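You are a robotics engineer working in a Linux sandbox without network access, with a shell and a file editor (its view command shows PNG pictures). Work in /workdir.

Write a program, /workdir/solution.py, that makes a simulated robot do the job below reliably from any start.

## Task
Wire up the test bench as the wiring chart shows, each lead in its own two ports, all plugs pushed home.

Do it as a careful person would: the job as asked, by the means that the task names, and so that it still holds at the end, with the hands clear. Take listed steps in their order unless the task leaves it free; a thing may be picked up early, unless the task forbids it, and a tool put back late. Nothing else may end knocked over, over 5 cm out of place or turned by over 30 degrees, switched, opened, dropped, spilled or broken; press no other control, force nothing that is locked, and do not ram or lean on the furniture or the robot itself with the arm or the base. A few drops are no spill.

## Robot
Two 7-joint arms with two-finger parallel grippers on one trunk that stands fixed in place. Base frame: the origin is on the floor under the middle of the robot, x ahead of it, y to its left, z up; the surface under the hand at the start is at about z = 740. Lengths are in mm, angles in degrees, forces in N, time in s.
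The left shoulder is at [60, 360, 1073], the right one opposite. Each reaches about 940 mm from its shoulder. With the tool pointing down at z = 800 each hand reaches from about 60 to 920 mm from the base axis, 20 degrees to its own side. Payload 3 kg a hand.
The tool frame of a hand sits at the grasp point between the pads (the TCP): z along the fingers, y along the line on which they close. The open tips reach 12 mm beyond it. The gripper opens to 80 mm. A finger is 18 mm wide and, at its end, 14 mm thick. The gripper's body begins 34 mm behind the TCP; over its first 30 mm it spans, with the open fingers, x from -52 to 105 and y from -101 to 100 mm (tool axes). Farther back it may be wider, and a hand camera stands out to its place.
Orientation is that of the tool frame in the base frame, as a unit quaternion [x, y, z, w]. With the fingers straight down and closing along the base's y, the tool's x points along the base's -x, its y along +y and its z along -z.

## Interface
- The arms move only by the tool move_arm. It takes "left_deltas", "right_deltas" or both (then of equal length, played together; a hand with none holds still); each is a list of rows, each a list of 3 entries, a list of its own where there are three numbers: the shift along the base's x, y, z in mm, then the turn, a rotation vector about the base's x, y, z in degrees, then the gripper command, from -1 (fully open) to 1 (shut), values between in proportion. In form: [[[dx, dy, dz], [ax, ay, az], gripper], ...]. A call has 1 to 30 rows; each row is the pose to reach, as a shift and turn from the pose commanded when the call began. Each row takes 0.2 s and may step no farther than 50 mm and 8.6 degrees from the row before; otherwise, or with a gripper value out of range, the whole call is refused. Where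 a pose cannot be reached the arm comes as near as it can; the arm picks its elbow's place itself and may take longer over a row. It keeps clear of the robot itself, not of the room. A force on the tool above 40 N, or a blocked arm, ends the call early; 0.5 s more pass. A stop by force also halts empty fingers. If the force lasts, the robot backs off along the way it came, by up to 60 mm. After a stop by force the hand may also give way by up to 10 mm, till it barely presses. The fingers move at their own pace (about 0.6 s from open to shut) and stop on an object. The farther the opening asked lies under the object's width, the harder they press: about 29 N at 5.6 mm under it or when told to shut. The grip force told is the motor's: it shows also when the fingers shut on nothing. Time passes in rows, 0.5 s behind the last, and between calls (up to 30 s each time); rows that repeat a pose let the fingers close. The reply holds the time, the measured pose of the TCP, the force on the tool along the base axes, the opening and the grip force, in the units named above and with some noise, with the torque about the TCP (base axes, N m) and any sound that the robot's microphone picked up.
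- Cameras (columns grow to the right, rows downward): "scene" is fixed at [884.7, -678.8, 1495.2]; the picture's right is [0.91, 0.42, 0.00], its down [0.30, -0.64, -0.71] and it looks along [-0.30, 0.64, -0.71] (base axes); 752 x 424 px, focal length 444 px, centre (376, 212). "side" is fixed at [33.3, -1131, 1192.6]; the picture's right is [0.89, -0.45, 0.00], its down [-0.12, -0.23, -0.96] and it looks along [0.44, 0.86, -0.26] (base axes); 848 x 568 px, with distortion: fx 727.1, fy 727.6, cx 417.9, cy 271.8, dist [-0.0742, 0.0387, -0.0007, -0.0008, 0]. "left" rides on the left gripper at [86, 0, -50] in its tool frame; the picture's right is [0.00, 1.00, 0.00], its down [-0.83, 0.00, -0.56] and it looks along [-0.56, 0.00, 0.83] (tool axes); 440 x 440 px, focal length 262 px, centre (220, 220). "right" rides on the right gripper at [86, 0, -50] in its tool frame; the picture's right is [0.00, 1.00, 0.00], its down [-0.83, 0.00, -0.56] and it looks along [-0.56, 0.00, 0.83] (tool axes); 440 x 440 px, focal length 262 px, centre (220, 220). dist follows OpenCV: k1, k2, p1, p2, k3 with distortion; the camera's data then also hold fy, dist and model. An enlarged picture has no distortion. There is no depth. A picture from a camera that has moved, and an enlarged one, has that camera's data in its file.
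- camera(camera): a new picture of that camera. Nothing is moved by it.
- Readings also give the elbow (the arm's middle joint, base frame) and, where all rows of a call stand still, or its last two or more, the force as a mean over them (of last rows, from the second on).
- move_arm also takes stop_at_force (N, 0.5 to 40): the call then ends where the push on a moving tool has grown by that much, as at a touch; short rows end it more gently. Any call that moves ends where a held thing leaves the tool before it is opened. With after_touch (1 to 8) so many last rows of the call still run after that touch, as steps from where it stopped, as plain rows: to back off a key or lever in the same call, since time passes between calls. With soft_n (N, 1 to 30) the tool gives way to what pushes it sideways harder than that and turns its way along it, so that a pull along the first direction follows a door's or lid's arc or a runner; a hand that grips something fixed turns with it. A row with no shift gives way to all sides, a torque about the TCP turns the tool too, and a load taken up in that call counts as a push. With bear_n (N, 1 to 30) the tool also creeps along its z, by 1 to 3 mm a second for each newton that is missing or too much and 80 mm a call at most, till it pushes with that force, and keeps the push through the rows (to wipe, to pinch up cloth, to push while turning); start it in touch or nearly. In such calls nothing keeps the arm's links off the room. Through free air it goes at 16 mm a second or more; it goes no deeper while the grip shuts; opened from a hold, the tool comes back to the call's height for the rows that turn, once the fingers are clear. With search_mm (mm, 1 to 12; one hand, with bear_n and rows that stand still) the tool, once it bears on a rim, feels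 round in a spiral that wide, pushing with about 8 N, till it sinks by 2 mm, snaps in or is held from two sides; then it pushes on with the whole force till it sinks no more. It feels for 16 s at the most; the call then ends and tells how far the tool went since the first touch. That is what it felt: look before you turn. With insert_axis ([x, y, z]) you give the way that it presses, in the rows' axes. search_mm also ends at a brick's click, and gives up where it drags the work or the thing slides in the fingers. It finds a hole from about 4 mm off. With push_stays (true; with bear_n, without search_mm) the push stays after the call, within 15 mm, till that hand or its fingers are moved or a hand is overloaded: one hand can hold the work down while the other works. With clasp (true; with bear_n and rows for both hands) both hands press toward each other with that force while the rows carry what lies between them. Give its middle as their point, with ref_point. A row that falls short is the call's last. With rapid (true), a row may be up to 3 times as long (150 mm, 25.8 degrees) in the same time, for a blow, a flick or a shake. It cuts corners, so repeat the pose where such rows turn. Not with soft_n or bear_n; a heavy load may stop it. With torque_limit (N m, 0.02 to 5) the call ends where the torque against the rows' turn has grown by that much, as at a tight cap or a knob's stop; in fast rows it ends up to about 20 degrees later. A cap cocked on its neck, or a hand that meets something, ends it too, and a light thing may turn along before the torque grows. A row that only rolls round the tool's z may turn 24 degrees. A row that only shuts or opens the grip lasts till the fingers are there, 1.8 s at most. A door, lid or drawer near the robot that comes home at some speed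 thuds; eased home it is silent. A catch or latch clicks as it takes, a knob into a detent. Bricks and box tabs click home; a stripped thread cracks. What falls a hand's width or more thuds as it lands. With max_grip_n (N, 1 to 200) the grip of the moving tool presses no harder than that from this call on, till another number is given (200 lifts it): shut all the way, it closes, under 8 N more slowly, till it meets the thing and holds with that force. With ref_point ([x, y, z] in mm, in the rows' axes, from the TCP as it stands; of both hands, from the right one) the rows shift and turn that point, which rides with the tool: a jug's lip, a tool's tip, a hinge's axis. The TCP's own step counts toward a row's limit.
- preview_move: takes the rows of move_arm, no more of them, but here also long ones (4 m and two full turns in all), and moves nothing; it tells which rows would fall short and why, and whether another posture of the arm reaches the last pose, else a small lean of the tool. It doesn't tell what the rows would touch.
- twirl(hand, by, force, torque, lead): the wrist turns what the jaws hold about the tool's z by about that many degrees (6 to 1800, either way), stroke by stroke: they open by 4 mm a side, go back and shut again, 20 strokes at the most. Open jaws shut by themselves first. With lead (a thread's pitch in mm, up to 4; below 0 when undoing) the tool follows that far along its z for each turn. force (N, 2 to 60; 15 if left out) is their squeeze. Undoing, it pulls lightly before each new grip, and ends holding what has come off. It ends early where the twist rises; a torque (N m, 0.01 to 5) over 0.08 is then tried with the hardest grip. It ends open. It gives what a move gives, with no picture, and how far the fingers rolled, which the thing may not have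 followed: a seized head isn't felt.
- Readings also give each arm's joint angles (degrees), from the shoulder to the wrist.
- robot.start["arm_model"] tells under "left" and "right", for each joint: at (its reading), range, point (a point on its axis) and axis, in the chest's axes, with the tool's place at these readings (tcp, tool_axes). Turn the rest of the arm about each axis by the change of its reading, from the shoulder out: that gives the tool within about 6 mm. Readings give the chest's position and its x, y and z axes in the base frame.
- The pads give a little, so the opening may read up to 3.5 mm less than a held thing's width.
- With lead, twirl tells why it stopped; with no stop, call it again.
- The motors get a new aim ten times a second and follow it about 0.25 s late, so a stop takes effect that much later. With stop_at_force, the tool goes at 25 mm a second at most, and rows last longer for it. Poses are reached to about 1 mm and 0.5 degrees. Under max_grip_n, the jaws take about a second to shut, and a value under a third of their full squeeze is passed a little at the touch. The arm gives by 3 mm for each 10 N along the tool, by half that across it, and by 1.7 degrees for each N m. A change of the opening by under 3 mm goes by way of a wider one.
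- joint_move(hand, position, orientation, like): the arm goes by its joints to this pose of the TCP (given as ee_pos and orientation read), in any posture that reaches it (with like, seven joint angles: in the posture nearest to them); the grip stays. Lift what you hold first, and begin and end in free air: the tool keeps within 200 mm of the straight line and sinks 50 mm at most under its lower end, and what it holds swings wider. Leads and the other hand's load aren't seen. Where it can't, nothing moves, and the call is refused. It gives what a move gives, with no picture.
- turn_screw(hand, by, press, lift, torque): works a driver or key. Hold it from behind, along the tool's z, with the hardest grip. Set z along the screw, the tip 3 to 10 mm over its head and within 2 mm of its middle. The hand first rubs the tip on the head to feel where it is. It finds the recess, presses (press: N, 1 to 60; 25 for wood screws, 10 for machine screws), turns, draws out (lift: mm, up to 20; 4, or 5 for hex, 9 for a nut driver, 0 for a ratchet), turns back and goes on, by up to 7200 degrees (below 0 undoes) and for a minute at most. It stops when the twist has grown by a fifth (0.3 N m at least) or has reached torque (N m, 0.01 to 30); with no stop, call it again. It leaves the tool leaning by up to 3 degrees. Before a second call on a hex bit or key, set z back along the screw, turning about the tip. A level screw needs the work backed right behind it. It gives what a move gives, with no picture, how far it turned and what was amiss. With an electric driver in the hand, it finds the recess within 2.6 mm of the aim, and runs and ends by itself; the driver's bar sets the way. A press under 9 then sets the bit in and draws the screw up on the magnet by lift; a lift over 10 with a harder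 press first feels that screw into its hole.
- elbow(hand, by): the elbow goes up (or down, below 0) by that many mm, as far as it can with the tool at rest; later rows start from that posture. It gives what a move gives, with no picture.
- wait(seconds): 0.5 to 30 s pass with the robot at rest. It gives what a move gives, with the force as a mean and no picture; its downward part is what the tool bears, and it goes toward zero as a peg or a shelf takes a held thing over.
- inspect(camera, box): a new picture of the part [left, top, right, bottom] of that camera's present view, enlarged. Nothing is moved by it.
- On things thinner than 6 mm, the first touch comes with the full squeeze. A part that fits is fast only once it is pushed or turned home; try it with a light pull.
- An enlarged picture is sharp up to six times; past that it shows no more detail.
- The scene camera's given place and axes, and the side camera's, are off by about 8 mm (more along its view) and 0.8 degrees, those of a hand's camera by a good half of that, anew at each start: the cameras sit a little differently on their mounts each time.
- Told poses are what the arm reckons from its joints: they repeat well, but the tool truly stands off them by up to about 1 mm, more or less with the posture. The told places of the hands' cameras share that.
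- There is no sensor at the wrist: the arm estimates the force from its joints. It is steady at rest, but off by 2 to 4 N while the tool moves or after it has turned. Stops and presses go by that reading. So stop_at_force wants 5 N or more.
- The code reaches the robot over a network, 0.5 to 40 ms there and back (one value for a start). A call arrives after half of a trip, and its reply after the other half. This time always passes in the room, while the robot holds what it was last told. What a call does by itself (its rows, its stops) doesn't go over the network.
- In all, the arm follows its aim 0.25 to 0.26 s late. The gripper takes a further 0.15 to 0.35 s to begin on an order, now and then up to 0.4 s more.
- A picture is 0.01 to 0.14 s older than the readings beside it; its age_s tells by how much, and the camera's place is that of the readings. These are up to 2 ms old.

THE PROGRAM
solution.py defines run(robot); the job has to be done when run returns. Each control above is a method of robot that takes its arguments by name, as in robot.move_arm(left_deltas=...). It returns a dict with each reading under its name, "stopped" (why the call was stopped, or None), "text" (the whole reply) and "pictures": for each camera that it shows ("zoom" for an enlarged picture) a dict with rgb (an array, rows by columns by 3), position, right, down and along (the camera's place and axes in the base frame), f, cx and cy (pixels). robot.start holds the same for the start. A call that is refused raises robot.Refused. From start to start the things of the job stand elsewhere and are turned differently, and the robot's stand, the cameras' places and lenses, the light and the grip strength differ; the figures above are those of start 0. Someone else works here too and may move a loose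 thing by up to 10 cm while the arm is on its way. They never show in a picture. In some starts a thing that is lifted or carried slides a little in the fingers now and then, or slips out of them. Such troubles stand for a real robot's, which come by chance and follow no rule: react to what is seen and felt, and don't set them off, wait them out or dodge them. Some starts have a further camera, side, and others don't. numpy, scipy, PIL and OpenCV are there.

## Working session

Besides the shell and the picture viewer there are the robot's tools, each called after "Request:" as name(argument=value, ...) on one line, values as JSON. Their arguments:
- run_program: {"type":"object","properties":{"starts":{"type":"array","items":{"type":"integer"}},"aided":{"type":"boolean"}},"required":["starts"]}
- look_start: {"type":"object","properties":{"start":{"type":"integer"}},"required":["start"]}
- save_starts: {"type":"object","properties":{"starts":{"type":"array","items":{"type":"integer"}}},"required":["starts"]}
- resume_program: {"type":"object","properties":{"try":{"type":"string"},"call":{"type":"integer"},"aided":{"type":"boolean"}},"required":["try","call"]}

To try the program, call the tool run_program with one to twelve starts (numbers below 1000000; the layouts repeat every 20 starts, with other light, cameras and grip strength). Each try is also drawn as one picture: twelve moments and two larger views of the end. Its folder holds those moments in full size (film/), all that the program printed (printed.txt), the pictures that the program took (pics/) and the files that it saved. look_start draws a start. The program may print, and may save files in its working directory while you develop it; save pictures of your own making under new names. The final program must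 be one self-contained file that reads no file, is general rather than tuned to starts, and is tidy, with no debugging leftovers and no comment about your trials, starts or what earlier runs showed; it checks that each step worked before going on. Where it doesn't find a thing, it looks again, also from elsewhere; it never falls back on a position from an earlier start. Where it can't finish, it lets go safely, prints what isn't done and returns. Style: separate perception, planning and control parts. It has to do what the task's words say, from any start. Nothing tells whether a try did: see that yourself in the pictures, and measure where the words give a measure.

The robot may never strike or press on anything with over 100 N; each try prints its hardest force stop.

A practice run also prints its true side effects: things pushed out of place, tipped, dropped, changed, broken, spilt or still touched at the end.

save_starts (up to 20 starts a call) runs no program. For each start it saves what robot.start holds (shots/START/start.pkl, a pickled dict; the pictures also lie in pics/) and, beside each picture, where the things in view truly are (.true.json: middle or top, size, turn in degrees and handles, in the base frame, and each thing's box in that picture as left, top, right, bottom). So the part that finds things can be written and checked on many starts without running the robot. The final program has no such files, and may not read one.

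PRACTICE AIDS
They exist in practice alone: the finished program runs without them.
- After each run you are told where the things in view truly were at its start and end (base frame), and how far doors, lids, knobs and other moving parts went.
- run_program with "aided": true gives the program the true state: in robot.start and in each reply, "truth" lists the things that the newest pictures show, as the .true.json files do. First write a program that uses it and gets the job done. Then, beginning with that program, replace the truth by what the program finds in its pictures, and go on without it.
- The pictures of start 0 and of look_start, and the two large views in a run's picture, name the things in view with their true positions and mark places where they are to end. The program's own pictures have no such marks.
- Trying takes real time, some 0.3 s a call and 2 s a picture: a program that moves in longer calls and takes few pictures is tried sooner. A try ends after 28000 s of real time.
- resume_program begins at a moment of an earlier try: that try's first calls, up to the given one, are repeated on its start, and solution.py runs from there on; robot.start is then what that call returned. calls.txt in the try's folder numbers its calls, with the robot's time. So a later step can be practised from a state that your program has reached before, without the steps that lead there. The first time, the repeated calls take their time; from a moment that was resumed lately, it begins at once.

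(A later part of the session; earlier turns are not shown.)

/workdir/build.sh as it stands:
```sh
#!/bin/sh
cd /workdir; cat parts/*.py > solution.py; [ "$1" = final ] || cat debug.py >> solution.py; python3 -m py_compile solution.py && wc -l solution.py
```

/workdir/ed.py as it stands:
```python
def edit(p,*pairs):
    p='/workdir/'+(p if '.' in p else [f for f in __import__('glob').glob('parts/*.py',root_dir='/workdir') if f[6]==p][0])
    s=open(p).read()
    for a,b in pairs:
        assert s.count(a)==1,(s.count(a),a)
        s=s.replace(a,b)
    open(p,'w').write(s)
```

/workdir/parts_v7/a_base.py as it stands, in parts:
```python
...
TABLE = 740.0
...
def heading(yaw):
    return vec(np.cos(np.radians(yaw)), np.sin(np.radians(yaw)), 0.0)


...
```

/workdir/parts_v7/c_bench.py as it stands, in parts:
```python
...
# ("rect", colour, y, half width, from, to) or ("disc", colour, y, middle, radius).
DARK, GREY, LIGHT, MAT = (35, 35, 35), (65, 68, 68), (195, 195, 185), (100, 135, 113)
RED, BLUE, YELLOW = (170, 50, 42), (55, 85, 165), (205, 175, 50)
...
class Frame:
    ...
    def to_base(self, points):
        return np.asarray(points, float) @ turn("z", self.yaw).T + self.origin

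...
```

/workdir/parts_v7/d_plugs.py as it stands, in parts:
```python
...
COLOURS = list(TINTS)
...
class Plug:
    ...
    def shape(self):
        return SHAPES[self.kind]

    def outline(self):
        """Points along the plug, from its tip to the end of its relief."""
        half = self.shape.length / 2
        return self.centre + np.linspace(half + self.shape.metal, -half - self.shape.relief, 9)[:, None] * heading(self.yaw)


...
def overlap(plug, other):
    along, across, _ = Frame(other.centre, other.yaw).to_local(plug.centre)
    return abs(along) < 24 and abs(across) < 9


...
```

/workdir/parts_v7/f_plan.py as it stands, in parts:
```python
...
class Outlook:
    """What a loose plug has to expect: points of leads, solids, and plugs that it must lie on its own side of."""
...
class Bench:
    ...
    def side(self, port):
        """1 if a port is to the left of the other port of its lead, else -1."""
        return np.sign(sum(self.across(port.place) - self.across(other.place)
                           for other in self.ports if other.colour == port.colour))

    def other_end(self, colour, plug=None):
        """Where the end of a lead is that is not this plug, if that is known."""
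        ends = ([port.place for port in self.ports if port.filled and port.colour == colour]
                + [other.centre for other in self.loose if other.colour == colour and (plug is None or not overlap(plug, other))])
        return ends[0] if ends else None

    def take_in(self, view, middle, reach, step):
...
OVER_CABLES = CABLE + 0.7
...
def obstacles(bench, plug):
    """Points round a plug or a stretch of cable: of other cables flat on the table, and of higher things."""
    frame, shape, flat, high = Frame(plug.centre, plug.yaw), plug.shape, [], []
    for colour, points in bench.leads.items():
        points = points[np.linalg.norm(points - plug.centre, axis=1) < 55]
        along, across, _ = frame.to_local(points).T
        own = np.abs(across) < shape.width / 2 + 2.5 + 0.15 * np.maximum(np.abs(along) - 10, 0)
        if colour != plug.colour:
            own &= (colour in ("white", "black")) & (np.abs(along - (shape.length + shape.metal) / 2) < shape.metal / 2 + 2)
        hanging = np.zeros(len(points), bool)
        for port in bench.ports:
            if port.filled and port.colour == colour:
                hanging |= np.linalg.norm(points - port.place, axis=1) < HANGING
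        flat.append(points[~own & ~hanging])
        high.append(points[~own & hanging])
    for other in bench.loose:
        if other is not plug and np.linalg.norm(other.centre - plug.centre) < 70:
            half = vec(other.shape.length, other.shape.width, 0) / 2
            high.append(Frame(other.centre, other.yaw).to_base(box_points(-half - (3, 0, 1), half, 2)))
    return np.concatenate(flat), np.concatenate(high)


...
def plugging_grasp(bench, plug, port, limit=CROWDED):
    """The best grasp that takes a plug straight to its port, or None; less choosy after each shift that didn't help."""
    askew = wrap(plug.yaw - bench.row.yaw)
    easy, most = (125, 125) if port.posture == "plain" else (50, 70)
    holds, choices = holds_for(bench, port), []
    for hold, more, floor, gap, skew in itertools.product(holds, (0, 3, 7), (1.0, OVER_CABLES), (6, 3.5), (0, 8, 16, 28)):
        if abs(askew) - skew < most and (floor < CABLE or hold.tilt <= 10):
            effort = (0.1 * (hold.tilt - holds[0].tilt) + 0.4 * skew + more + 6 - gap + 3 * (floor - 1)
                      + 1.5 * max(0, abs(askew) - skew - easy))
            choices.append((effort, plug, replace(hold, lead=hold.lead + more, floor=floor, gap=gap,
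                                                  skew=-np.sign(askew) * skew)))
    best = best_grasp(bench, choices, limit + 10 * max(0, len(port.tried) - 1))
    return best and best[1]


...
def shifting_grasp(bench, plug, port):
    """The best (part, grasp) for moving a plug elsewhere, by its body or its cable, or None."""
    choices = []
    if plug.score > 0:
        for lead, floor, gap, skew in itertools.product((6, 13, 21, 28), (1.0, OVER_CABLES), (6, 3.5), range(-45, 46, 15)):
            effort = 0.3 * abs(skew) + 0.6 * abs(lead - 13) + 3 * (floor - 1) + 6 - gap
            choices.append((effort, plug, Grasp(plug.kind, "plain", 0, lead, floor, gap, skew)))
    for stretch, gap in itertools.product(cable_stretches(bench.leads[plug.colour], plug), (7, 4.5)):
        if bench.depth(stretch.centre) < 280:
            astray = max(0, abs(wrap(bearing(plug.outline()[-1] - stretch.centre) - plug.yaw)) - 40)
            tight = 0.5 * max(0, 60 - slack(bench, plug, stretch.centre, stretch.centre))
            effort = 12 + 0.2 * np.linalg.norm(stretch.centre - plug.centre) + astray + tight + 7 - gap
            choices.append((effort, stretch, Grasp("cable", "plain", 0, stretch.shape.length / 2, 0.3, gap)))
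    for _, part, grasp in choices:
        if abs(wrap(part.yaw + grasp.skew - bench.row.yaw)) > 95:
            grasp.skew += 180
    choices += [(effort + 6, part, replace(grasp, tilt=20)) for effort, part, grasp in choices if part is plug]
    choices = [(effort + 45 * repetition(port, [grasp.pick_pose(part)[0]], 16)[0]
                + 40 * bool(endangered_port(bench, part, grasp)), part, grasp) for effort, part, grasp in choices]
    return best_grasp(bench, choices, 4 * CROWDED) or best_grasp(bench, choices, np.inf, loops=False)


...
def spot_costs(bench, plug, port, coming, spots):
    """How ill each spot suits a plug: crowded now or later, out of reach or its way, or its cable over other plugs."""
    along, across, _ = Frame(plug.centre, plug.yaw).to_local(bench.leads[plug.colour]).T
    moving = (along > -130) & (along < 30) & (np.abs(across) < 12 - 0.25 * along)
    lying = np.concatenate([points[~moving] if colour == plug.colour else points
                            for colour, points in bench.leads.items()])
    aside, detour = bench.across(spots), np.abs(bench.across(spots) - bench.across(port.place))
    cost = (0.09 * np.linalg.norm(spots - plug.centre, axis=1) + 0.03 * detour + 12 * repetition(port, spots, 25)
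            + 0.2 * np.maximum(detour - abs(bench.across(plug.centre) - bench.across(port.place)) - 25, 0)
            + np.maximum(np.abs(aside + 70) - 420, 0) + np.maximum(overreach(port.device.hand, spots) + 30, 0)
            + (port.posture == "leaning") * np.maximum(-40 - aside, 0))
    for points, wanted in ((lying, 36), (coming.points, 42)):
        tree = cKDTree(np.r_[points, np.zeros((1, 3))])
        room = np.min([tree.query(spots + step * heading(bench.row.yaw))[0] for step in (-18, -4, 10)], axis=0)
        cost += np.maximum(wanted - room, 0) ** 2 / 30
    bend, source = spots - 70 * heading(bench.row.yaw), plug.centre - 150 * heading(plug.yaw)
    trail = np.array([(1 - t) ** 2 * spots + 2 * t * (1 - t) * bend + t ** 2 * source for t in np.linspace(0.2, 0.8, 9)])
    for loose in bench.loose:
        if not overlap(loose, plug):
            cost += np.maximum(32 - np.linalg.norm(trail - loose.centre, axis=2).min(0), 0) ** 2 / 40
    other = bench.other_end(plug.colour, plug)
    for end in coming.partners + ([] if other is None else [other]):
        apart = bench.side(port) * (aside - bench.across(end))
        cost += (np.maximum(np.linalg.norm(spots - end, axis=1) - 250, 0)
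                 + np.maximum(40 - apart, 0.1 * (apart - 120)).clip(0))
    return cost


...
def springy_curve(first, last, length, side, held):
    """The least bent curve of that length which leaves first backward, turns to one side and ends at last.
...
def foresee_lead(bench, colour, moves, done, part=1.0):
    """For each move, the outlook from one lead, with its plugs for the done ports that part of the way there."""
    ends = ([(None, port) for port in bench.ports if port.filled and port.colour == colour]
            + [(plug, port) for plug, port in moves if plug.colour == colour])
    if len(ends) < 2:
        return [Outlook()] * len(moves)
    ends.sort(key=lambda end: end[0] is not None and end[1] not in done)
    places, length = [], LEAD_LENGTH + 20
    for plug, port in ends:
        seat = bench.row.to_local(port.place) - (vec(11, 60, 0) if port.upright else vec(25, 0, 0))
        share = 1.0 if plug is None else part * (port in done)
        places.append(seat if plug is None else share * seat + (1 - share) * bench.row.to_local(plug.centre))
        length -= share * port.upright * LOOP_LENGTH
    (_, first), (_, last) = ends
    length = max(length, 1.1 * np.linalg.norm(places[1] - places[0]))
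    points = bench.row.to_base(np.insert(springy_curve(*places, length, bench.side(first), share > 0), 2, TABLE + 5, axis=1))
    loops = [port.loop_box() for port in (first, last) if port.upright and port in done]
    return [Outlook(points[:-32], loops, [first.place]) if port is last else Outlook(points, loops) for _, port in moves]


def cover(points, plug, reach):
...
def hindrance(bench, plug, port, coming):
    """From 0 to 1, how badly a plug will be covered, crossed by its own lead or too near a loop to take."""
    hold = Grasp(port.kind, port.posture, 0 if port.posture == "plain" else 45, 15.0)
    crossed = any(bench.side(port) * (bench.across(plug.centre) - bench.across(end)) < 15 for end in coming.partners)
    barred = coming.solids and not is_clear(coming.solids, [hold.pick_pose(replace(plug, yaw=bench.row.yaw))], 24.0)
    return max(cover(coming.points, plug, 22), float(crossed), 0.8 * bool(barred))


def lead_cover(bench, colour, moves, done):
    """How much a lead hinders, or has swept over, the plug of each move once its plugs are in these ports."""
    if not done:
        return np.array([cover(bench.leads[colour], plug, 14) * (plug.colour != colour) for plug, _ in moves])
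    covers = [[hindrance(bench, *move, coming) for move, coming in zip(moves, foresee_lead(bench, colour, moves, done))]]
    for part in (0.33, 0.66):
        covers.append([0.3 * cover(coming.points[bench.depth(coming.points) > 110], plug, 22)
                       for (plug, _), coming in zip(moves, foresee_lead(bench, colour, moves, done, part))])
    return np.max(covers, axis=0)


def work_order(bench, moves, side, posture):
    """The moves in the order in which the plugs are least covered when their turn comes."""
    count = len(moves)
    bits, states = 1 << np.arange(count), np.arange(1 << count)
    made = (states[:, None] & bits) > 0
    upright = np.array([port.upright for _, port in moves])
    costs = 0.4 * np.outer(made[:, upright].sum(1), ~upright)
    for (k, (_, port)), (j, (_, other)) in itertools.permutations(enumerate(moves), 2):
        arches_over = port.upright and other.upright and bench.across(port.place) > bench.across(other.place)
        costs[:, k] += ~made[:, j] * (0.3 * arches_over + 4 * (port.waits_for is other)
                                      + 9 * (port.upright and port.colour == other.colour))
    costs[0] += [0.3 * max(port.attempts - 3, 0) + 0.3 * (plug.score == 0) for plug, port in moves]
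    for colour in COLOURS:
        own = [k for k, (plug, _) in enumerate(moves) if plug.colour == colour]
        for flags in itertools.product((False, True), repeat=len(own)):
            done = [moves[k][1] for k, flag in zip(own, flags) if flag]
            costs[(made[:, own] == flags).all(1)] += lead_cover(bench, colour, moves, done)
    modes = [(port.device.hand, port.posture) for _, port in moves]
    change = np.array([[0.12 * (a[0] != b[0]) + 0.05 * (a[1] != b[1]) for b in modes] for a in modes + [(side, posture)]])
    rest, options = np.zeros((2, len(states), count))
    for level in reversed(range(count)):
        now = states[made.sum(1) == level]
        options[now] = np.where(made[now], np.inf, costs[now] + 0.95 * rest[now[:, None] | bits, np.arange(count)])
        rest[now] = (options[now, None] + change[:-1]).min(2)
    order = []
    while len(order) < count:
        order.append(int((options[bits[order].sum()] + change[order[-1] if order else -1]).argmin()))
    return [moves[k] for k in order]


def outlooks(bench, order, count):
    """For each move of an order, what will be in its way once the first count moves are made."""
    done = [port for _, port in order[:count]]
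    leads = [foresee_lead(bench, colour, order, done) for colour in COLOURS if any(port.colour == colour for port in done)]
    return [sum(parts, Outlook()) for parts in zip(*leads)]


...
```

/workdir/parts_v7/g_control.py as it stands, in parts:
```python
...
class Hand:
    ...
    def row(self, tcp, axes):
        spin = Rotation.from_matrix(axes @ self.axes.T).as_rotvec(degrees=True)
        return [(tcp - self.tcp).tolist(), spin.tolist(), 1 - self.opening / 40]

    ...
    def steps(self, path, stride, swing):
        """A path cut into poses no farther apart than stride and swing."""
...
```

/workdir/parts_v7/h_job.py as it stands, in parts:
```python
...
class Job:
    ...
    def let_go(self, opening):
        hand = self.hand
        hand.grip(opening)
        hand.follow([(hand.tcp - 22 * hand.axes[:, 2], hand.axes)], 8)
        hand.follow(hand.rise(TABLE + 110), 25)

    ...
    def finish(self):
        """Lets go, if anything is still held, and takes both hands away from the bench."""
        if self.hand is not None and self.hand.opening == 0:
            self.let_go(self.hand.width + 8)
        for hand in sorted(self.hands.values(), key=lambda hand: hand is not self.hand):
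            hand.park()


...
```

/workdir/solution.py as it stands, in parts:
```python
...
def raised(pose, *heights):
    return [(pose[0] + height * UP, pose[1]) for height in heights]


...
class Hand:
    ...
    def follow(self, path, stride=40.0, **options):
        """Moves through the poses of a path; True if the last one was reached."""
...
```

```bash
cd /workdir && cat parts/g_control.py parts/h_job.py
```

```text
# ----------------------------------------------------------------------------------------------
# Control: one hand
# ----------------------------------------------------------------------------------------------

# Each posture of an arm: where it is entered, and the left arm's joint angles there.
POSTURES = {"plain": (tool_axes(), (5, 5, 5, 130, 0, 45, 5)),
            "leaning": (tool_axes(0, 42, True), (-19, 22, 20, 125, -145, 13, -42))}
SAFE_HEIGHT = TABLE + 190


class Hand:
    """One arm with its gripper and camera. doubtful: something has happened that calls for a check of the ports."""

    def __init__(self, robot, side):
        self.robot, self.side = robot, side
        self.mount, self.shifts = np.zeros(6), []
        self.posture, self.opening = "plain", 80.0
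        self.doubtful = False
        self.update(robot.start)

    def update(self, reply):
        self.tcp = vec(*reply[self.side + "_ee_pos"])
        self.axes = Rotation.from_quat(reply[self.side + "_orientation"]).as_matrix()
        self.width = reply[self.side + "_width"]
        self.joints = vec(*reply[self.side + "_joint angles"])
        self.stopped = reply.get("stopped")
        self.listen(reply)

    def listen(self, reply):
        self.text = reply.get("text") or ""
        self.doubtful |= self.heard("pop")

    def heard(self, sound):
        return any("heard" in line and sound in line for line in self.text.splitlines())

    @property
    def pose(self):
        return self.tcp, self.axes

    def row(self, tcp, axes):
        spin = Rotation.from_matrix(axes @ self.axes.T).as_rotvec(degrees=True)
        return [(tcp - self.tcp).tolist(), spin.tolist(), 1 - self.opening / 40]

    def send(self, poses, **options):
        rows = [self.row(*pose) for pose in poses]
        self.update(self.robot.move_arm(**{self.side + "_deltas": rows}, **options))

    def steps(self, path, stride, swing):
        """A path cut into poses no farther apart than stride and swing."""
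        poses = []
        for first, last in zip([self.pose] + path, path):
            spin = np.degrees(Rotation.from_matrix(last[1] @ first[1].T).magnitude())
            count = int(max(np.linalg.norm(last[0] - first[0]) / stride, spin / swing)) + 1
            poses += between(first, last, np.arange(1, count + 1) / count)
        return poses

    def follow(self, path, stride=40.0, **options):
        """Moves through the poses of a path; True if the last one was reached."""
        poses = self.steps(path, stride, 7.5)
        while poses:
            count = 1
            while count < min(len(poses), 30) and np.trace(poses[count][1] @ self.axes.T) > -0.6:
                count += 1
            self.send(poses[:count], **options)
            if self.stopped or not self.is_at(poses[count - 1], 6.0):
                return False
            poses = poses[count:]
        return True

    def is_at(self, pose, slack):
        spin = Rotation.from_matrix(pose[1] @ self.axes.T).magnitude()
        return np.linalg.norm(pose[0] - self.tcp) < slack and np.degrees(spin) < slack / 2

    def can_follow(self, path):
        rows = [self.row(*pose) for pose in self.steps(path, 400, 65)]
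        for last, row in zip(rows, rows[1:]):
            if np.linalg.norm(np.subtract(row[1], last[1])) > 180:
                row[1] = (np.array(row[1]) * (1 - 360 / np.linalg.norm(row[1]))).tolist()
        return "fall short" not in self.robot.preview_move(**{self.side + "_deltas": rows})["text"]

    def grip(self, opening, force=200):
        self.opening = opening
        self.send([self.pose], max_grip_n=force)

    def rise(self, height=SAFE_HEIGHT):
        return [(self.tcp + max(0.0, height - self.tcp[2]) * UP, self.axes)]

    def travel(self, tcp, axes):
        """Goes to a pose over the top of everything on the bench."""
        height = max(min(SAFE_HEIGHT, tcp[2] + 40), min(self.tcp[2], tcp[2]))
        return self.follow(self.rise(height) + [(tcp + max(0.0, height - tcp[2]) * UP, axes), (tcp, axes)])

    def take_posture(self, posture):
        """Brings the arm into a posture, also where its elbow has wandered from it; True if it is in it."""
        if posture == self.posture and np.abs(self.joints[[0, 2]]).max() < 85:
            return True
        sign = SIDES[self.side]
        axes, joints = POSTURES[posture]
        for place in (vec(540, sign * 230, 1010), vec(500, sign * 330, 1050)):
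            self.travel(place, POSTURES[self.posture][0])
            try:
                self.update(self.robot.joint_move(
                    hand=self.side, position=place.tolist(), orientation=Rotation.from_matrix(axes).as_quat().tolist(),
                    like=(np.array(joints) * np.resize([sign, 1], 7)).tolist()))
            except self.robot.Refused:
                continue
            if self.is_at((place, axes), 10.0):
                self.posture = posture
                break
        return self.posture == posture

    def park(self):
        self.opening = 80.0
        self.take_posture("plain")
        self.travel(vec(420, SIDES[self.side] * 590, 1040), POSTURES[self.posture][0])

    def picture(self, box=None):
        if box is None:
            reply = self.robot.camera(camera=self.side)
        else:
            reply = self.robot.inspect(camera=self.side, box=[int(edge) for edge in box])
        self.listen(reply)
        picture = next(iter(reply["pictures"].values()))
        self.shifts.append(make_view(picture, self.width).tcp - self.tcp)
        return picture

    def view_of(self, picture):
        return make_view(picture, self.width, self.mount, np.median(self.shifts[-5:], axis=0))

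    def look(self, points=None):
        """A view from where the hand is, enlarged to hold just these points if any are given."""
        if points is None:
            return self.view_of(self.picture())
        pixels = project_tool({"f": 262.0, "cx": 220, "cy": 220}, (points - self.tcp) @ self.axes, self.mount)
        size = np.clip(np.ptp(pixels, axis=0).max() + 12, 90, 438)
        low = np.clip((pixels.min(0) + pixels.max(0) - size) / 2, 0, 439 - size).astype(int)
        return self.view_of(self.picture(np.r_[low, low + int(size)]))

    def calibrate(self):
        """Finds the camera's true place from the pads at three openings."""
        shots = [(self.picture(), self.width)]
        for opening, box in ((42, (100, 200, 340, 440)), (16, (130, 250, 310, 430))):
            self.grip(opening)
            shots.append((self.picture(box), self.width))
        self.grip(80)
        mount = fit_mount(shots)
        if mount is not None:
            self.mount = mount
        return mount is not None


# ----------------------------------------------------------------------------------------------
# Control: the job
# ----------------------------------------------------------------------------------------------

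OTHER = {"left": "right", "right": "left"}


class NotFound(Exception):
    pass


class Job:
    MAX_STEPS, MAX_ATTEMPTS = 130, 28

    def __init__(self, robot):
        self.hands = {side: Hand(robot, side) for side in SIDES}
        self.hand = None
        self.bench = None

    def use(self, side):
        """Makes that hand the working one; the other waits out of its way."""
        if self.hand is not self.hands[side]:
            self.hands[OTHER[side]].park()
            self.hand = self.hands[side]
        return self.hand

    # ---- Getting to know the bench

    def calibrate(self, side):
        hand = self.use(side)
        for y, tilt in ((170, 27), (330, 10), (250, -15)):
            hand.travel(vec(520, SIDES[side] * y, 1100), tool_axes(0, tilt))
            if hand.calibrate():
                return
        raise NotFound(f"the {side} camera could not be calibrated")

    def locate_row(self):
        hand = self.use("left")
        for x, y in ((500, 0), (500, 200), (500, -150), (620, 50), (400, 50)):
            hand.travel(vec(x, y, 1030), tool_axes(0, 8))
            row = find_row(hand.look())
            if row is not None:
                return row
        raise NotFound("the devices were not found")

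    def read_wiring(self, row):
        hand = self.use("left")
        for back, y in ((150, -60), (190, 40), (120, -140)):
            hand.travel(row.to_base((-back, y, 1120)), tool_axes(row.yaw, 27))
            guess = Frame(row.to_base((180, -50, 0)), row.yaw)
            chart = find_chart(hand.look(), guess, (80, 240, 0), 2.5, range(-18, 19, 2))
            if chart is None:
                continue
            view = hand.look(chart.to_base(chart_points(vec(-215, 215, -215, 215), vec(100, 100, 230, 230))))
            chart = find_chart(view, chart, (16, 5, 10), 1.0, np.arange(-2, 2.1, 0.5))
            colours = chart and read_chart(view, chart)
            if colours:
                return chart, colours
        raise NotFound("the chart could not be read")

    def view_device(self, device, frame, back=0.0, aside=0.0):
        hand = self.use(device.hand)
        hand.opening = 80.0
        place, tilt = ((-40, -5), (5, -18))[device.plane != "front"]
        hand.travel(frame.to_base((place - back, aside, 915)), tool_axes(frame.yaw, tilt))
        return hand.look(frame.to_base(corners((-55, -device.extent[0] - 20, 760), (20, device.extent[0] + 20, 790))
                                       if device.plane == "front" else
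                                       corners((-55, -device.extent[0] - 15, 772), (110, device.extent[0] + 15, 772))))

    def locate_device(self, device, row):
        frame = Frame(row.to_base((0, device.row_y, 0)), row.yaw)
        for back, aside in ((0, 0), (50, 0), (30, 40), (30, -40)):
            view = self.view_device(device, frame, back, aside)
            score, found = match_device(view, device, frame, (30, 30), 1.0)
            score, found = match_device(view, device, found, (3, 3), 0.25)
            if score > 0.35:
                return found
        raise NotFound(f"the {device.name} was not found")

    def survey(self):
        self.calibrate("right")
        self.calibrate("left")
        row = self.locate_row()
        chart, colours = self.read_wiring(row)
        frames = {device.name: self.locate_device(device, row) for device in DEVICES}
        run = frames[DEVICES[0].name].origin - frames[DEVICES[-1].name].origin
        yaw = bearing(run) - 90
        origin = np.mean([frames[device.name].origin - device.row_y * heading(yaw + 90) for device in DEVICES], axis=0)
        self.bench = Bench(Frame(origin, yaw), frames, chart, colours)

    # ---- Keeping track of the leads

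    def look_down_at(self, point, height, points=None):
        self.hand.opening = 80.0
        self.hand.travel(*viewing_pose(self.bench, point, height, self.hand.posture))
        return self.hand.look(points)

    def overview(self, across, depth=120.0):
        middle = self.bench.row.to_base((-depth, across, TABLE))
        self.bench.take_in(self.look_down_at(middle, 235), middle, vec(210, 270), 1.0)

    def search(self, side, again=0):
        """Looks over the part of the table where that hand's leads lie, from other places if again."""
        self.use(side).take_posture("plain")
        for across in (-30, 240) if side == "left" else (-390, -170):
            self.overview(across + (0, 60, -60)[again % 3], (120, 190, 70)[again % 3])

    def look_closely(self, point):
        view = self.look_down_at(point, 115, point + corners((-85, -85, 0), (85, 85, 0)))
        self.bench.take_in(view, point, vec(95, 95), 0.5)

    def close_look(self, plug):
        """The move (plug, port) for this plug as seen from just above it, or None if it isn't there."""
        self.look_closely(plug.centre)
        near = [(seen, port) for seen, port in pair_up(self.bench, self.bench.open_ports())
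                if seen.colour == plug.colour and np.linalg.norm(seen.centre - plug.centre) < 35]
        return min(near, key=lambda move: np.linalg.norm(move[0].centre - plug.centre), default=None)

    # ---- Handling a plug

    def close_on(self, pose, grasp, squarely=True, near=None):
        """Lowers the fingers to a pose and closes them; True if they then hold what the grasp is for."""
        hand = self.hand
        hand.opening = grasp.opening
        near = near or raised(pose, 15)[0]
        if hand.follow(raised(near, hand.tcp[2] - near[0][2], 60, 0), 25):
            if grasp.flatten and hand.follow(raised(pose, 3.5), 2.5, stop_at_force=8):
                hand.grip(0, 3)
            hand.follow([pose], 2.5, stop_at_force=8 + 4 * grasp.flatten)
            if hand.stopped:
                hand.follow(raised(hand.pose, 0.4))
            elif abs(hand.tcp[2] - pose[0][2]) > 0.7:
                hand.follow([pose], stop_at_force=8)
            grasp.floor += hand.tcp[2] - pose[0][2]
            if not squarely or grasp.floor < (SHAPES[grasp.kind].height - 1.4 if grasp.tilt < 30 else 3.0):
                hand.grip(0)
                if self.holding(grasp) if squarely else 0.9 < hand.width < SHAPES[grasp.kind].held + 1.1:
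                    return True
        self.let_go(max(grasp.opening, hand.width + 6))
        return False

    def holding(self, grasp):
        return abs(self.hand.width - SHAPES[grasp.kind].held) < 1.1

    def let_go(self, opening):
        hand = self.hand
        hand.grip(opening)
        hand.follow([(hand.tcp - 22 * hand.axes[:, 2], hand.axes)], 8)
        hand.follow(hand.rise(TABLE + 110), 25)

    def lay_down(self, port, plug, taken_at, coming):
        """Lays what the hand holds on a free spot."""
        hand = self.hand
        path = resting_path(self.bench, plug, port, taken_at, hand.pose, coming)
        if hand.follow(path, 12):
            hand.follow(raised(path[-1], -14.5), 2.5, stop_at_force=8)
        self.let_go(hand.width + 12)

    def take_at_port(self, port, out=0.0):
        """Closes the fingers on a plug that stands that far out of its port; the grasp, or None if it failed."""
        hand, holds = self.use(port.device.hand), holds_for(self.bench, port)
        if not holds or not hand.take_posture(port.posture):
            return None
        grasp = replace(holds[0], gap=3.5)
        hand.follow(hand.rise())
        tcp, axes = grasp.port_pose(port, out)
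        return grasp if self.close_on((tcp, axes), grasp, near=(tcp - 24 * axes[:, 2], axes)) else None

    def unplug(self, port):
        """Draws a plug out of its port again and lays it aside."""
        grasp = self.take_at_port(port)
        if grasp is None:
            return
        self.hand.follow([grasp.port_pose(port, 25), grasp.port_pose(port, 70)], 6)
        port.filled, self.hand.doubtful = False, False
        shape = SHAPES[port.kind]
        below = (port.place - (70 + shape.length / 2) * port.axes[:, 0]) * (1, 1, 0) + (TABLE + shape.height / 2) * UP
        plug = Plug(port.colour, port.kind, below, self.bench.row.yaw)
        self.lay_down(port, plug, grasp.pick_pose(plug), Outlook())

    def shift(self, port, plug, coming):
        """Draws a plug, by its body or its cable, to a free place where it can be taken squarely."""
        hand = self.hand
        choice = shifting_grasp(self.bench, plug, port)
        if choice is not None and np.linalg.norm(choice[0].centre - plug.centre) > 55:
            self.look_closely(plug.centre + 0.7 * (choice[0].centre - plug.centre))
            plug = min(self.bench.loose + [plug], key=lambda seen: np.linalg.norm(seen.centre - plug.centre) + 9 * (seen is plug))
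            choice = shifting_grasp(self.bench, plug, port)
        if choice is None:
            port.tried.append(plug.centre)
            return
        part, grasp = choice
        blocking = endangered_port(self.bench, part, grasp)
        if blocking is not None and blocking.waits_for is not port:
            blocking.waits_for = port
            self.unplug(blocking)
            return
        pose = grasp.pick_pose(part)
        port.tried.append(pose[0])
        if hand.take_posture("plain") and self.close_on(pose, grasp, squarely=False):
            back = np.clip(250 - self.bench.depth(hand.tcp), 0, 25) * heading(self.bench.row.yaw)
            hand.follow([(hand.tcp + 6 * UP - back, hand.axes)], 8)
            self.lay_down(port, replace(plug, yaw=plug.yaw + grasp.turning), pose, coming)
            port.awkward = False

    def press_home(self, port, grasp):
        """Feels the held plug into its port; True once it has clicked in, or has been left there to be checked."""
        hand, ahead, metal = self.hand, port.axes[:, 0], SHAPES[port.kind].metal
        for search in (4, 7):
            hand.follow([grasp.port_pose(port, metal + STANDOFF)], 3, stop_at_force=8)
            if not self.holding(grasp):
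                return False
            hand.send([hand.pose] * 3, bear_n=15, search_mm=search, insert_axis=ahead.tolist())
            short = (grasp.port_pose(port)[0] - hand.tcp) @ ahead
            if hand.heard("snap") and short < 12:
                return True
            if not port.upright and (hand.width < 1.5 or "left the tool" in hand.text):
                hand.doubtful = True
                return True
            hand.follow([(hand.tcp - max(metal + STANDOFF + 4 - short, 8) * ahead, hand.axes)], 4)
            if port.upright:
                self.free_trapped_lead()
        return False

    def free_trapped_lead(self):
        """Backs away and comes in low again, so that a lead which the hand has pressed down springs up over it."""
        hand = self.hand
        hand.follow([(hand.tcp - 50 * heading(self.bench.row.yaw), hand.axes), hand.pose], 8)

    def unroll(self, tilt, height):
        """Backs away from the devices and rolls the leaning hand level again."""
        hand, bench = self.hand, self.bench
        level = rolled(bench, hand.tcp, tilt, [0])[0][1]
        angle = (90 - bearing(level.T @ hand.axes[:, 0])) % 360 - 90
        place = hand.rise(height)[0][0] - max(0, 100 - bench.depth(hand.tcp)) * heading(bench.row.yaw)
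        hand.follow(hand.rise(height) + rolled(bench, place, tilt, np.linspace(angle, 0, 4)), 25)

    def plug_in(self, port, plug, grasp):
        """Takes a plug to its port; where that fails, the plug is left on the table."""
        hand, bench = self.hand, self.bench
        pose = grasp.pick_pose(plug)
        grasp.flatten = port.misses % 3 > 0 and grasp.floor < CABLE
        way = raised(pose, 75, 0) + carry_path(bench, port, grasp, pose) + [grasp.port_pose(port)]
        if not hand.can_follow(way) or not self.close_on(pose, grasp):
            port.awkward = True
            return
        pose = hand.pose
        lift, *path = carry_path(bench, port, grasp, pose)
        port.filled = (hand.follow([lift], 8) and self.holding(grasp) and hand.follow(path, 20)
                       and self.press_home(port, grasp))
        if port.filled:
            bench.loose.remove(plug)
            port.tried.clear()
        else:
            port.tried.append(pose[0])
            port.misses += 1
            port.awkward = port.misses % 2 == 0
        keeps = not port.filled and hand.width > 1.5
        if not keeps:
            self.let_go(plug.shape.width + 7)
        if port.upright:
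            self.unroll(grasp.tilt, TABLE + (115 if keeps else 165))
        if keeps:
            away = max(0.0, 90 - bench.depth(hand.tcp)) * heading(bench.row.yaw)
            hand.follow([(hand.rise(TABLE + 65)[0][0] - away, hand.axes)], 15)
            self.lay_down(port, plug, pose, Outlook())

    def work_on(self, plug, port, coming=None):
        """Plugs a plug in if it can be taken as it lies and nothing is coming first, or else shifts it."""
        def direct(plug, port):
            return plugging_grasp(bench, plug, port) if plug.score > 0 and not port.awkward and not coming else None
        bench, side = self.bench, port.device.hand
        port.attempts += 1
        if direct(plug, port):
            self.use(side).take_posture(port.posture)
        else:
            self.use(side if overreach(side, plug.centre) < 0 else OTHER[side]).take_posture("plain")
        move = self.close_look(plug)
        if move is not None:
            move[1].attempts += move[1] is not port
            plug, port = move
            grasp = direct(plug, port)
            if not grasp:
                self.shift(port, plug, coming or Outlook())
            elif self.use(port.device.hand).take_posture(port.posture):
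                self.plug_in(port, plug, grasp)
        self.overview(bench.across((plug.centre + port.place) / 2))

    # ---- Checking the result

    def press_again(self, port, out):
        """Pushes a plug home that seems to stand out of its port; False if the fingers find none there."""
        hand, grasp = self.hand, self.take_at_port(port, out)
        if grasp is None:
            return False
        hand.send([hand.pose] * 10, bear_n=15, insert_axis=port.axes[:, 0].tolist())
        if not hand.heard("snap") and out < 4.5:
            port.flush = out
        self.let_go(grasp.opening)
        return True

    def measure(self, ports):
        """How far each of a device's plugs stands out, as seen from above; None for an empty port."""
        bench, hand = self.bench, self.use(ports[0].device.hand)
        points = np.concatenate([port.plug_box(20).corners(35) for port in ports])
        middle = np.mean([port.place for port in ports], axis=0)
        hand.take_posture("plain")
        view = self.look_down_at(middle - 25 * heading(bench.row.yaw), 175, points)
        return [seating(view, [box.corners(1.0) for box in bench.fixed], port) for port in ports]

    def check(self, last=None):
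        """Looks at every filled port; True if all their plugs are home. Those that came out wait for the port last."""
        sound = True
        for hand in self.hands.values():
            hand.doubtful = False
        for device in DEVICES if self.hand.side == "left" else DEVICES[::-1]:
            ports = [port for port in self.bench.ports if port.device is device and port.filled]
            for port, out in zip(ports, self.measure(ports) if ports else []):
                if out is not None and out < port.flush + 2.5:
                    continue
                sound = False
                port.attempts += 1
                port.filled = out is not None and port.attempts < self.MAX_ATTEMPTS and self.press_again(port, out)
                if not port.filled:
                    port.waits_for = last if last and last.colour != port.colour else None
                    self.overview(self.bench.across(port.place))
        return sound

    def wire(self):
        bench, searches = self.bench, 0
        self.search("right")
        self.search("left")
        for _ in range(self.MAX_STEPS):
            ports = [port for port in bench.open_ports() if port.attempts < self.MAX_ATTEMPTS]
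            moves = pair_up(bench, ports)
            if moves:
                order = work_order(bench, moves, self.hand.side, self.hand.posture)
                move = in_the_way(bench, order) or order[0]
                self.work_on(*move)
                if any(hand.doubtful for hand in self.hands.values()):
                    self.check(move[1])
            elif ports and searches < 6:
                searches += 1
                self.search(ports[0].device.hand, searches)
            elif self.check():
                break

    def finish(self):
        """Lets go, if anything is still held, and takes both hands away from the bench."""
        if self.hand is not None and self.hand.opening == 0:
            self.let_go(self.hand.width + 8)
        for hand in sorted(self.hands.values(), key=lambda hand: hand is not self.hand):
            hand.park()


def run(robot):
    job = Job(robot)
    try:
        job.survey()
        job.wire()
    except (NotFound, robot.Refused) as problem:
        print(f"Stopped early: {problem}.")
    job.finish()
    if job.bench is None:
        print("Not done: no lead is plugged in.")
    for port in job.bench.open_ports() if job.bench else []:
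        print(f"Not done: the {port.colour} lead is not in {port.name}.")
```

```bash
cd /workdir && cat ed.py && python3 - <<'EOF'
from ed import edit
edit('parts/c_bench.py',
 ("DARK, GREY, LIGHT, MAT = (35, 35, 35), (65, 68, 68), (195, 195, 185), (100, 135, 113)",
  "DARK, GREY, LIGHT = (35, 35, 35), (65, 68, 68), (195, 195, 185)"))
edit('parts/d_plugs.py',
 ("""        return self.centre + np.linspace(half + self.shape.metal, -half - self.shape.relief, 9)[:, None] * heading(self.yaw)
""","""        steps = np.linspace(half + self.shape.metal, -half - self.shape.relief, 9)
        return self.centre + steps[:, None] * heading(self.yaw)
"""))
edit('parts/f_plan.py',
 ("""                + [other.centre for other in self.loose if other.colour == colour and (plug is None or not overlap(plug, other))])
""","""                + [other.centre for other in self.loose
                   if other.colour == colour and (plug is None or not overlap(plug, other))])
"""),
 ("""            own &= (colour in ("white", "black")) & (np.abs(along - (shape.length + shape.metal) / 2) < shape.metal / 2 + 2)
""","""            on_metal = np.abs(along - (shape.length + shape.metal) / 2) < shape.metal / 2 + 2
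            own &= (colour in ("white", "black")) & on_metal
"""),
 ("""    for hold, more, floor, gap, skew in itertools.product(holds, (0, 3, 7), (1.0, OVER_CABLES), (6, 3.5), (0, 8, 16, 28)):
""","""    ways = itertools.product(holds, (0, 3, 7), (1.0, OVER_CABLES), (6, 3.5), (0, 8, 16, 28))
    for hold, more, floor, gap, skew in ways:
"""),
 ("""        for lead, floor, gap, skew in itertools.product((6, 13, 21, 28), (1.0, OVER_CABLES), (6, 3.5), range(-45, 46, 15)):
""","""        ways = itertools.product((6, 13, 21, 28), (1.0, OVER_CABLES), (6, 3.5), range(-45, 46, 15))
        for lead, floor, gap, skew in ways:
"""),
 ("""    trail = np.array([(1 - t) ** 2 * spots + 2 * t * (1 - t) * bend + t ** 2 * source for t in np.linspace(0.2, 0.8, 9)])
""","""    trail = np.array([(1 - t) ** 2 * spots + 2 * t * (1 - t) * bend + t ** 2 * source
                      for t in np.linspace(0.2, 0.8, 9)])
"""),
 ("""    points = bench.row.to_base(np.insert(springy_curve(*places, length, bench.side(first), share > 0), 2, TABLE + 5, axis=1))
""","""    curve = springy_curve(*places, length, bench.side(first), share > 0)
    points = bench.row.to_base(np.insert(curve, 2, TABLE + 5, axis=1))
"""),
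 ("""    return [Outlook(points[:-32], loops, [first.place]) if port is last else Outlook(points, loops) for _, port in moves]
""","""    return [Outlook(points[:-32], loops, [first.place]) if port is last else Outlook(points, loops)
            for _, port in moves]
"""),
 ("""    covers = [[hindrance(bench, *move, coming) for move, coming in zip(moves, foresee_lead(bench, colour, moves, done))]]
""","""    covers = [[hindrance(bench, *move, coming)
               for move, coming in zip(moves, foresee_lead(bench, colour, moves, done))]]
"""),
 ("""    change = np.array([[0.12 * (a[0] != b[0]) + 0.05 * (a[1] != b[1]) for b in modes] for a in modes + [(side, posture)]])
""","""    change = np.array([[0.12 * (a[0] != b[0]) + 0.05 * (a[1] != b[1]) for b in modes]
                       for a in modes + [(side, posture)]])
"""),
 ("""    leads = [foresee_lead(bench, colour, order, done) for colour in COLOURS if any(port.colour == colour for port in done)]
""","""    leads = [foresee_lead(bench, colour, order, done)
             for colour in COLOURS if any(port.colour == colour for port in done)]
"""))
edit('parts/h_job.py',
 ("""            plug = min(self.bench.loose + [plug], key=lambda seen: np.linalg.norm(seen.centre - plug.centre) + 9 * (seen is plug))
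""","""            plug = min(self.bench.loose + [plug],
                       key=lambda seen: np.linalg.norm(seen.centre - plug.centre) + 9 * (seen is plug))
"""),
 ("""        print(f"Stopped early: {problem}.")
    job.finish()
""","""        print(f"Stopped early: {problem}.")
    finally:
        job.finish()
"""))
EOF
awk 'length>120{print FILENAME":"FNR": "length}' parts/*.py; diff -r parts parts_v7 | head -100
```

```text
def edit(p,*pairs):
    p='/workdir/'+(p if '.' in p else [f for f in __import__('glob').glob('parts/*.py',root_dir='/workdir') if f[6]==p][0])
    s=open(p).read()
    for a,b in pairs:
        assert s.count(a)==1,(s.count(a),a)
        s=s.replace(a,b)
    open(p,'w').write(s)
diff -r parts/c_bench.py parts_v7/c_bench.py
9c9
< DARK, GREY, LIGHT = (35, 35, 35), (65, 68, 68), (195, 195, 185)
---
> DARK, GREY, LIGHT, MAT = (35, 35, 35), (65, 68, 68), (195, 195, 185), (100, 135, 113)
diff -r parts/d_plugs.py parts_v7/d_plugs.py
49,50c49
<         steps = np.linspace(half + self.shape.metal, -half - self.shape.relief, 9)
<         return self.centre + steps[:, None] * heading(self.yaw)
---
>         return self.centre + np.linspace(half + self.shape.metal, -half - self.shape.relief, 9)[:, None] * heading(self.yaw)
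diff -r parts/f_plan.py parts_v7/f_plan.py
120,121c120
<                 + [other.centre for other in self.loose
<                    if other.colour == colour and (plug is None or not overlap(plug, other))])
---
>                 + [other.centre for other in self.loose if other.colour == colour and (plug is None or not overlap(plug, other))])
262,263c261
<             on_metal = np.abs(along - (shape.length + shape.metal) / 2) < shape.metal / 2 + 2
<             own &= (colour in ("white", "black")) & on_metal
---
>             own &= (colour in ("white", "black")) & (np.abs(along - (shape.length + shape.metal) / 2) < shape.metal / 2 + 2)
346,347c344
<     ways = itertools.product(holds, (0, 3, 7), (1.0, OVER_CABLES), (6, 3.5), (0, 8, 16, 28))
<     for hold, more, floor, gap, skew in ways:
---
>     for hold, more, floor, gap, skew in itertools.product(holds, (0, 3, 7), (1.0, OVER_CABLES), (6, 3.5), (0, 8, 16, 28)):
374,375c371
<         ways = itertools.product((6, 13, 21, 28), (1.0, OVER_CABLES), (6, 3.5), range(-45, 46, 15))
<         for lead, floor, gap, skew in ways:
---
>         for lead, floor, gap, skew in itertools.product((6, 13, 21, 28), (1.0, OVER_CABLES), (6, 3.5), range(-45, 46, 15)):
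446,447c442
<     trail = np.array([(1 - t) ** 2 * spots + 2 * t * (1 - t) * bend + t ** 2 * source
<                       for t in np.linspace(0.2, 0.8, 9)])
---
>     trail = np.array([(1 - t) ** 2 * spots + 2 * t * (1 - t) * bend + t ** 2 * source for t in np.linspace(0.2, 0.8, 9)])
534,535c529
<     curve = springy_curve(*places, length, bench.side(first), share > 0)
<     points = bench.row.to_base(np.insert(curve, 2, TABLE + 5, axis=1))
---
>     points = bench.row.to_base(np.insert(springy_curve(*places, length, bench.side(first), share > 0), 2, TABLE + 5, axis=1))
537,538c531
<     return [Outlook(points[:-32], loops, [first.place]) if port is last else Outlook(points, loops)
<             for _, port in moves]
---
>     return [Outlook(points[:-32], loops, [first.place]) if port is last else Outlook(points, loops) for _, port in moves]
559,560c552
<     covers = [[hindrance(bench, *move, coming)
<                for move, coming in zip(moves, foresee_lead(bench, colour, moves, done))]]
---
>     covers = [[hindrance(bench, *move, coming) for move, coming in zip(moves, foresee_lead(bench, colour, moves, done))]]
585,586c577
<     change = np.array([[0.12 * (a[0] != b[0]) + 0.05 * (a[1] != b[1]) for b in modes]
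<                        for a in modes + [(side, posture)]])
---
>     change = np.array([[0.12 * (a[0] != b[0]) + 0.05 * (a[1] != b[1]) for b in modes] for a in modes + [(side, posture)]])
601,602c592
<     leads = [foresee_lead(bench, colour, order, done)
<              for colour in COLOURS if any(port.colour == colour for port in done)]
---
>     leads = [foresee_lead(bench, colour, order, done) for colour in COLOURS if any(port.colour == colour for port in done)]
diff -r parts/h_job.py parts_v7/h_job.py
188,189c188
<             plug = min(self.bench.loose + [plug],
<                        key=lambda seen: np.linalg.norm(seen.centre - plug.centre) + 9 * (seen is plug))
---
>             plug = min(self.bench.loose + [plug], key=lambda seen: np.linalg.norm(seen.centre - plug.centre) + 9 * (seen is plug))
365,366c364
<     finally:
<         job.finish()
---
>     job.finish()
```

```bash
cd /workdir && python3 - <<'EOF'
from ed import edit
edit('parts/h_job.py',
 ('''        """Lets go, if anything is still held, and takes both hands away from the bench."""
        if self.hand is not None and self.hand.opening == 0:
            self.let_go(self.hand.width + 8)
''','''        """Sets down anything that is still held, and takes both hands away from the bench."""
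        if self.hand is not None and self.hand.opening == 0:
            self.hand.follow(raised(self.hand.pose, min(0, TABLE + 16 - self.hand.tcp[2])), 5, stop_at_force=8)
            self.let_go(self.hand.width + 8)
'''),
 ("""    except (NotFound, robot.Refused) as problem:
        print(f"Stopped early: {problem}.")
    finally:
        job.finish()
""","""    except Exception as problem:
        print(f"Stopped early ({type(problem).__name__}): {problem}.")
    job.finish()
"""))
EOF
./build.sh final && cp solution.py /tmp/final_candidate.py && cat >> solution.py <<'EOF'


def _fail(self, port, grasp):
    raise RuntimeError("test of the give-up path")
Job.press_home = _fail
EOF
tail -30 solution.py
```

```text
1867 solution.py
                self.search(ports[0].device.hand, searches)
            elif self.check():
                break

    def finish(self):
        """Sets down anything that is still held, and takes both hands away from the bench."""
        if self.hand is not None and self.hand.opening == 0:
            self.hand.follow(raised(self.hand.pose, min(0, TABLE + 16 - self.hand.tcp[2])), 5, stop_at_force=8)
            self.let_go(self.hand.width + 8)
        for hand in sorted(self.hands.values(), key=lambda hand: hand is not self.hand):
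            hand.park()


def run(robot):
    job = Job(robot)
    try:
        job.survey()
        job.wire()
    except Exception as problem:
        print(f"Stopped early ({type(problem).__name__}): {problem}.")
    job.finish()
    if job.bench is None:
        print("Not done: no lead is plugged in.")
    for port in job.bench.open_ports() if job.bench else []:
        print(f"Not done: the {port.colour} lead is not in {port.name}.")


def _fail(self, port, grasp):
    raise RuntimeError("test of the give-up path")
Job.press_home = _fail
```

Request:
run_program(starts=[0])

```text
start 0: the program ran to its end; ended at 104 s after 68 calls; force stops 0; side effects: none; picture: runs/025_start0/film.png
truly, at the start (base frame, mm): black lead middle [535.0, 288.0, 743.0]; black plug middle [640.0, 349.0, 745.0], turned -72.0 degrees; black plug middle [656.0, 299.0, 745.0], turned -72.0 degrees; red lead middle [540.0, 157.0, 743.0]; red plug middle [660.0, 175.0, 745.0], turned -93.0 degrees; red plug middle [657.0, 124.0, 745.0], turned -93.0 degrees; blue lead middle [492.0, 3.0, 743.0]; blue plug middle [594.0, 55.0, 745.0], turned -69.0 degrees; blue plug middle [618.0, 10.0, 745.0], turned -81.0 degrees; yellow lead middle [513.0, -115.0, 744.0]; yellow plug middle [622.0, -60.0, 745.0], turned -65.0 degrees; yellow plug middle [632.0, -107.0, 745.0], turned -81.0 degrees; white lead middle [540.0, -204.0, 743.0]; white plug middle [645.0, -172.0, 744.0], turned -95.0 degrees; white plug middle [665.0, -228.0, 743.0], turned -87.0 degrees; green lead middle [496.0, -209.0, 742.0]
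truly, at the end (base frame, mm): black lead middle [535.0, 288.0, 743.0]; black plug middle [640.0, 349.0, 745.0], turned -72.0 degrees; black plug middle [656.0, 299.0, 745.0], turned -72.0 degrees; red lead middle [545.0, 178.0, 743.0]; red plug middle [651.0, 236.0, 746.0], turned -82.0 degrees; red plug middle [675.0, 152.0, 745.0], turned -90.0 degrees; blue lead middle [492.0, 3.0, 743.0]; blue plug middle [594.0, 55.0, 745.0], turned -69.0 degrees; blue plug middle [618.0, 10.0, 745.0], turned -81.0 degrees; yellow lead middle [513.0, -115.0, 744.0]; yellow plug middle [622.0, -60.0, 745.0], turned -65.0 degrees; yellow plug middle [632.0, -107.0, 745.0], turned -81.0 degrees; white lead middle [540.0, -204.0, 743.0]; white plug middle [645.0, -172.0, 744.0], turned -95.0 degrees; white plug middle [665.0, -228.0, 743.0], turned -87.0 degrees; green lead middle [496.0, -209.0, 742.0]
Stopped early (RuntimeError): test of the give-up path.
Not done: the black lead is not in supply -.
Not done: the red lead is not in supply +.
Not done: the black lead is not in tester IN-.
Not done: the red lead is not in tester IN+.
Not done: the blue lead is not in tester LO.
Not done: the yellow lead is not in tester HI.
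Not done: the blue lead is not in meter COM.
Not done: the yellow lead is not in meter V.
Not done: the white lead is not in charger 1.
Not done: the green lead is not in charger 2.
Not done: the orange lead is not in charger 3.
Not done: the white lead is not in phone A.
Not done: the green lead is not in phone B.
Not done: the orange lead is not in phone C.
```

```bash
cd /workdir && ./build.sh final && cmp solution.py /tmp/final_candidate.py && echo same && grep -n "_fail\|test of" solution.py; rm -rf parts_v8 && cp -r parts parts_v8; awk 'length>120' solution.py | wc -l; python3 -m pyflakes solution.py 2>&1 | head; grep -n "open(\|pickle\|truth\|import os\|imwrite\|imread" solution.py; tail -8 runs/025_start0/calls.txt | cut -c1-200
```

```text
1867 solution.py
same
0
python3.13: No module named pyflakes
61 92.4 s move_arm
62 94.5 s move_arm
63 96.2 s move_arm
64 97.3 s move_arm
65 98.4 s move_arm
66 99.5 s move_arm
67 103.2 s move_arm
68 104.4 s move_arm
```

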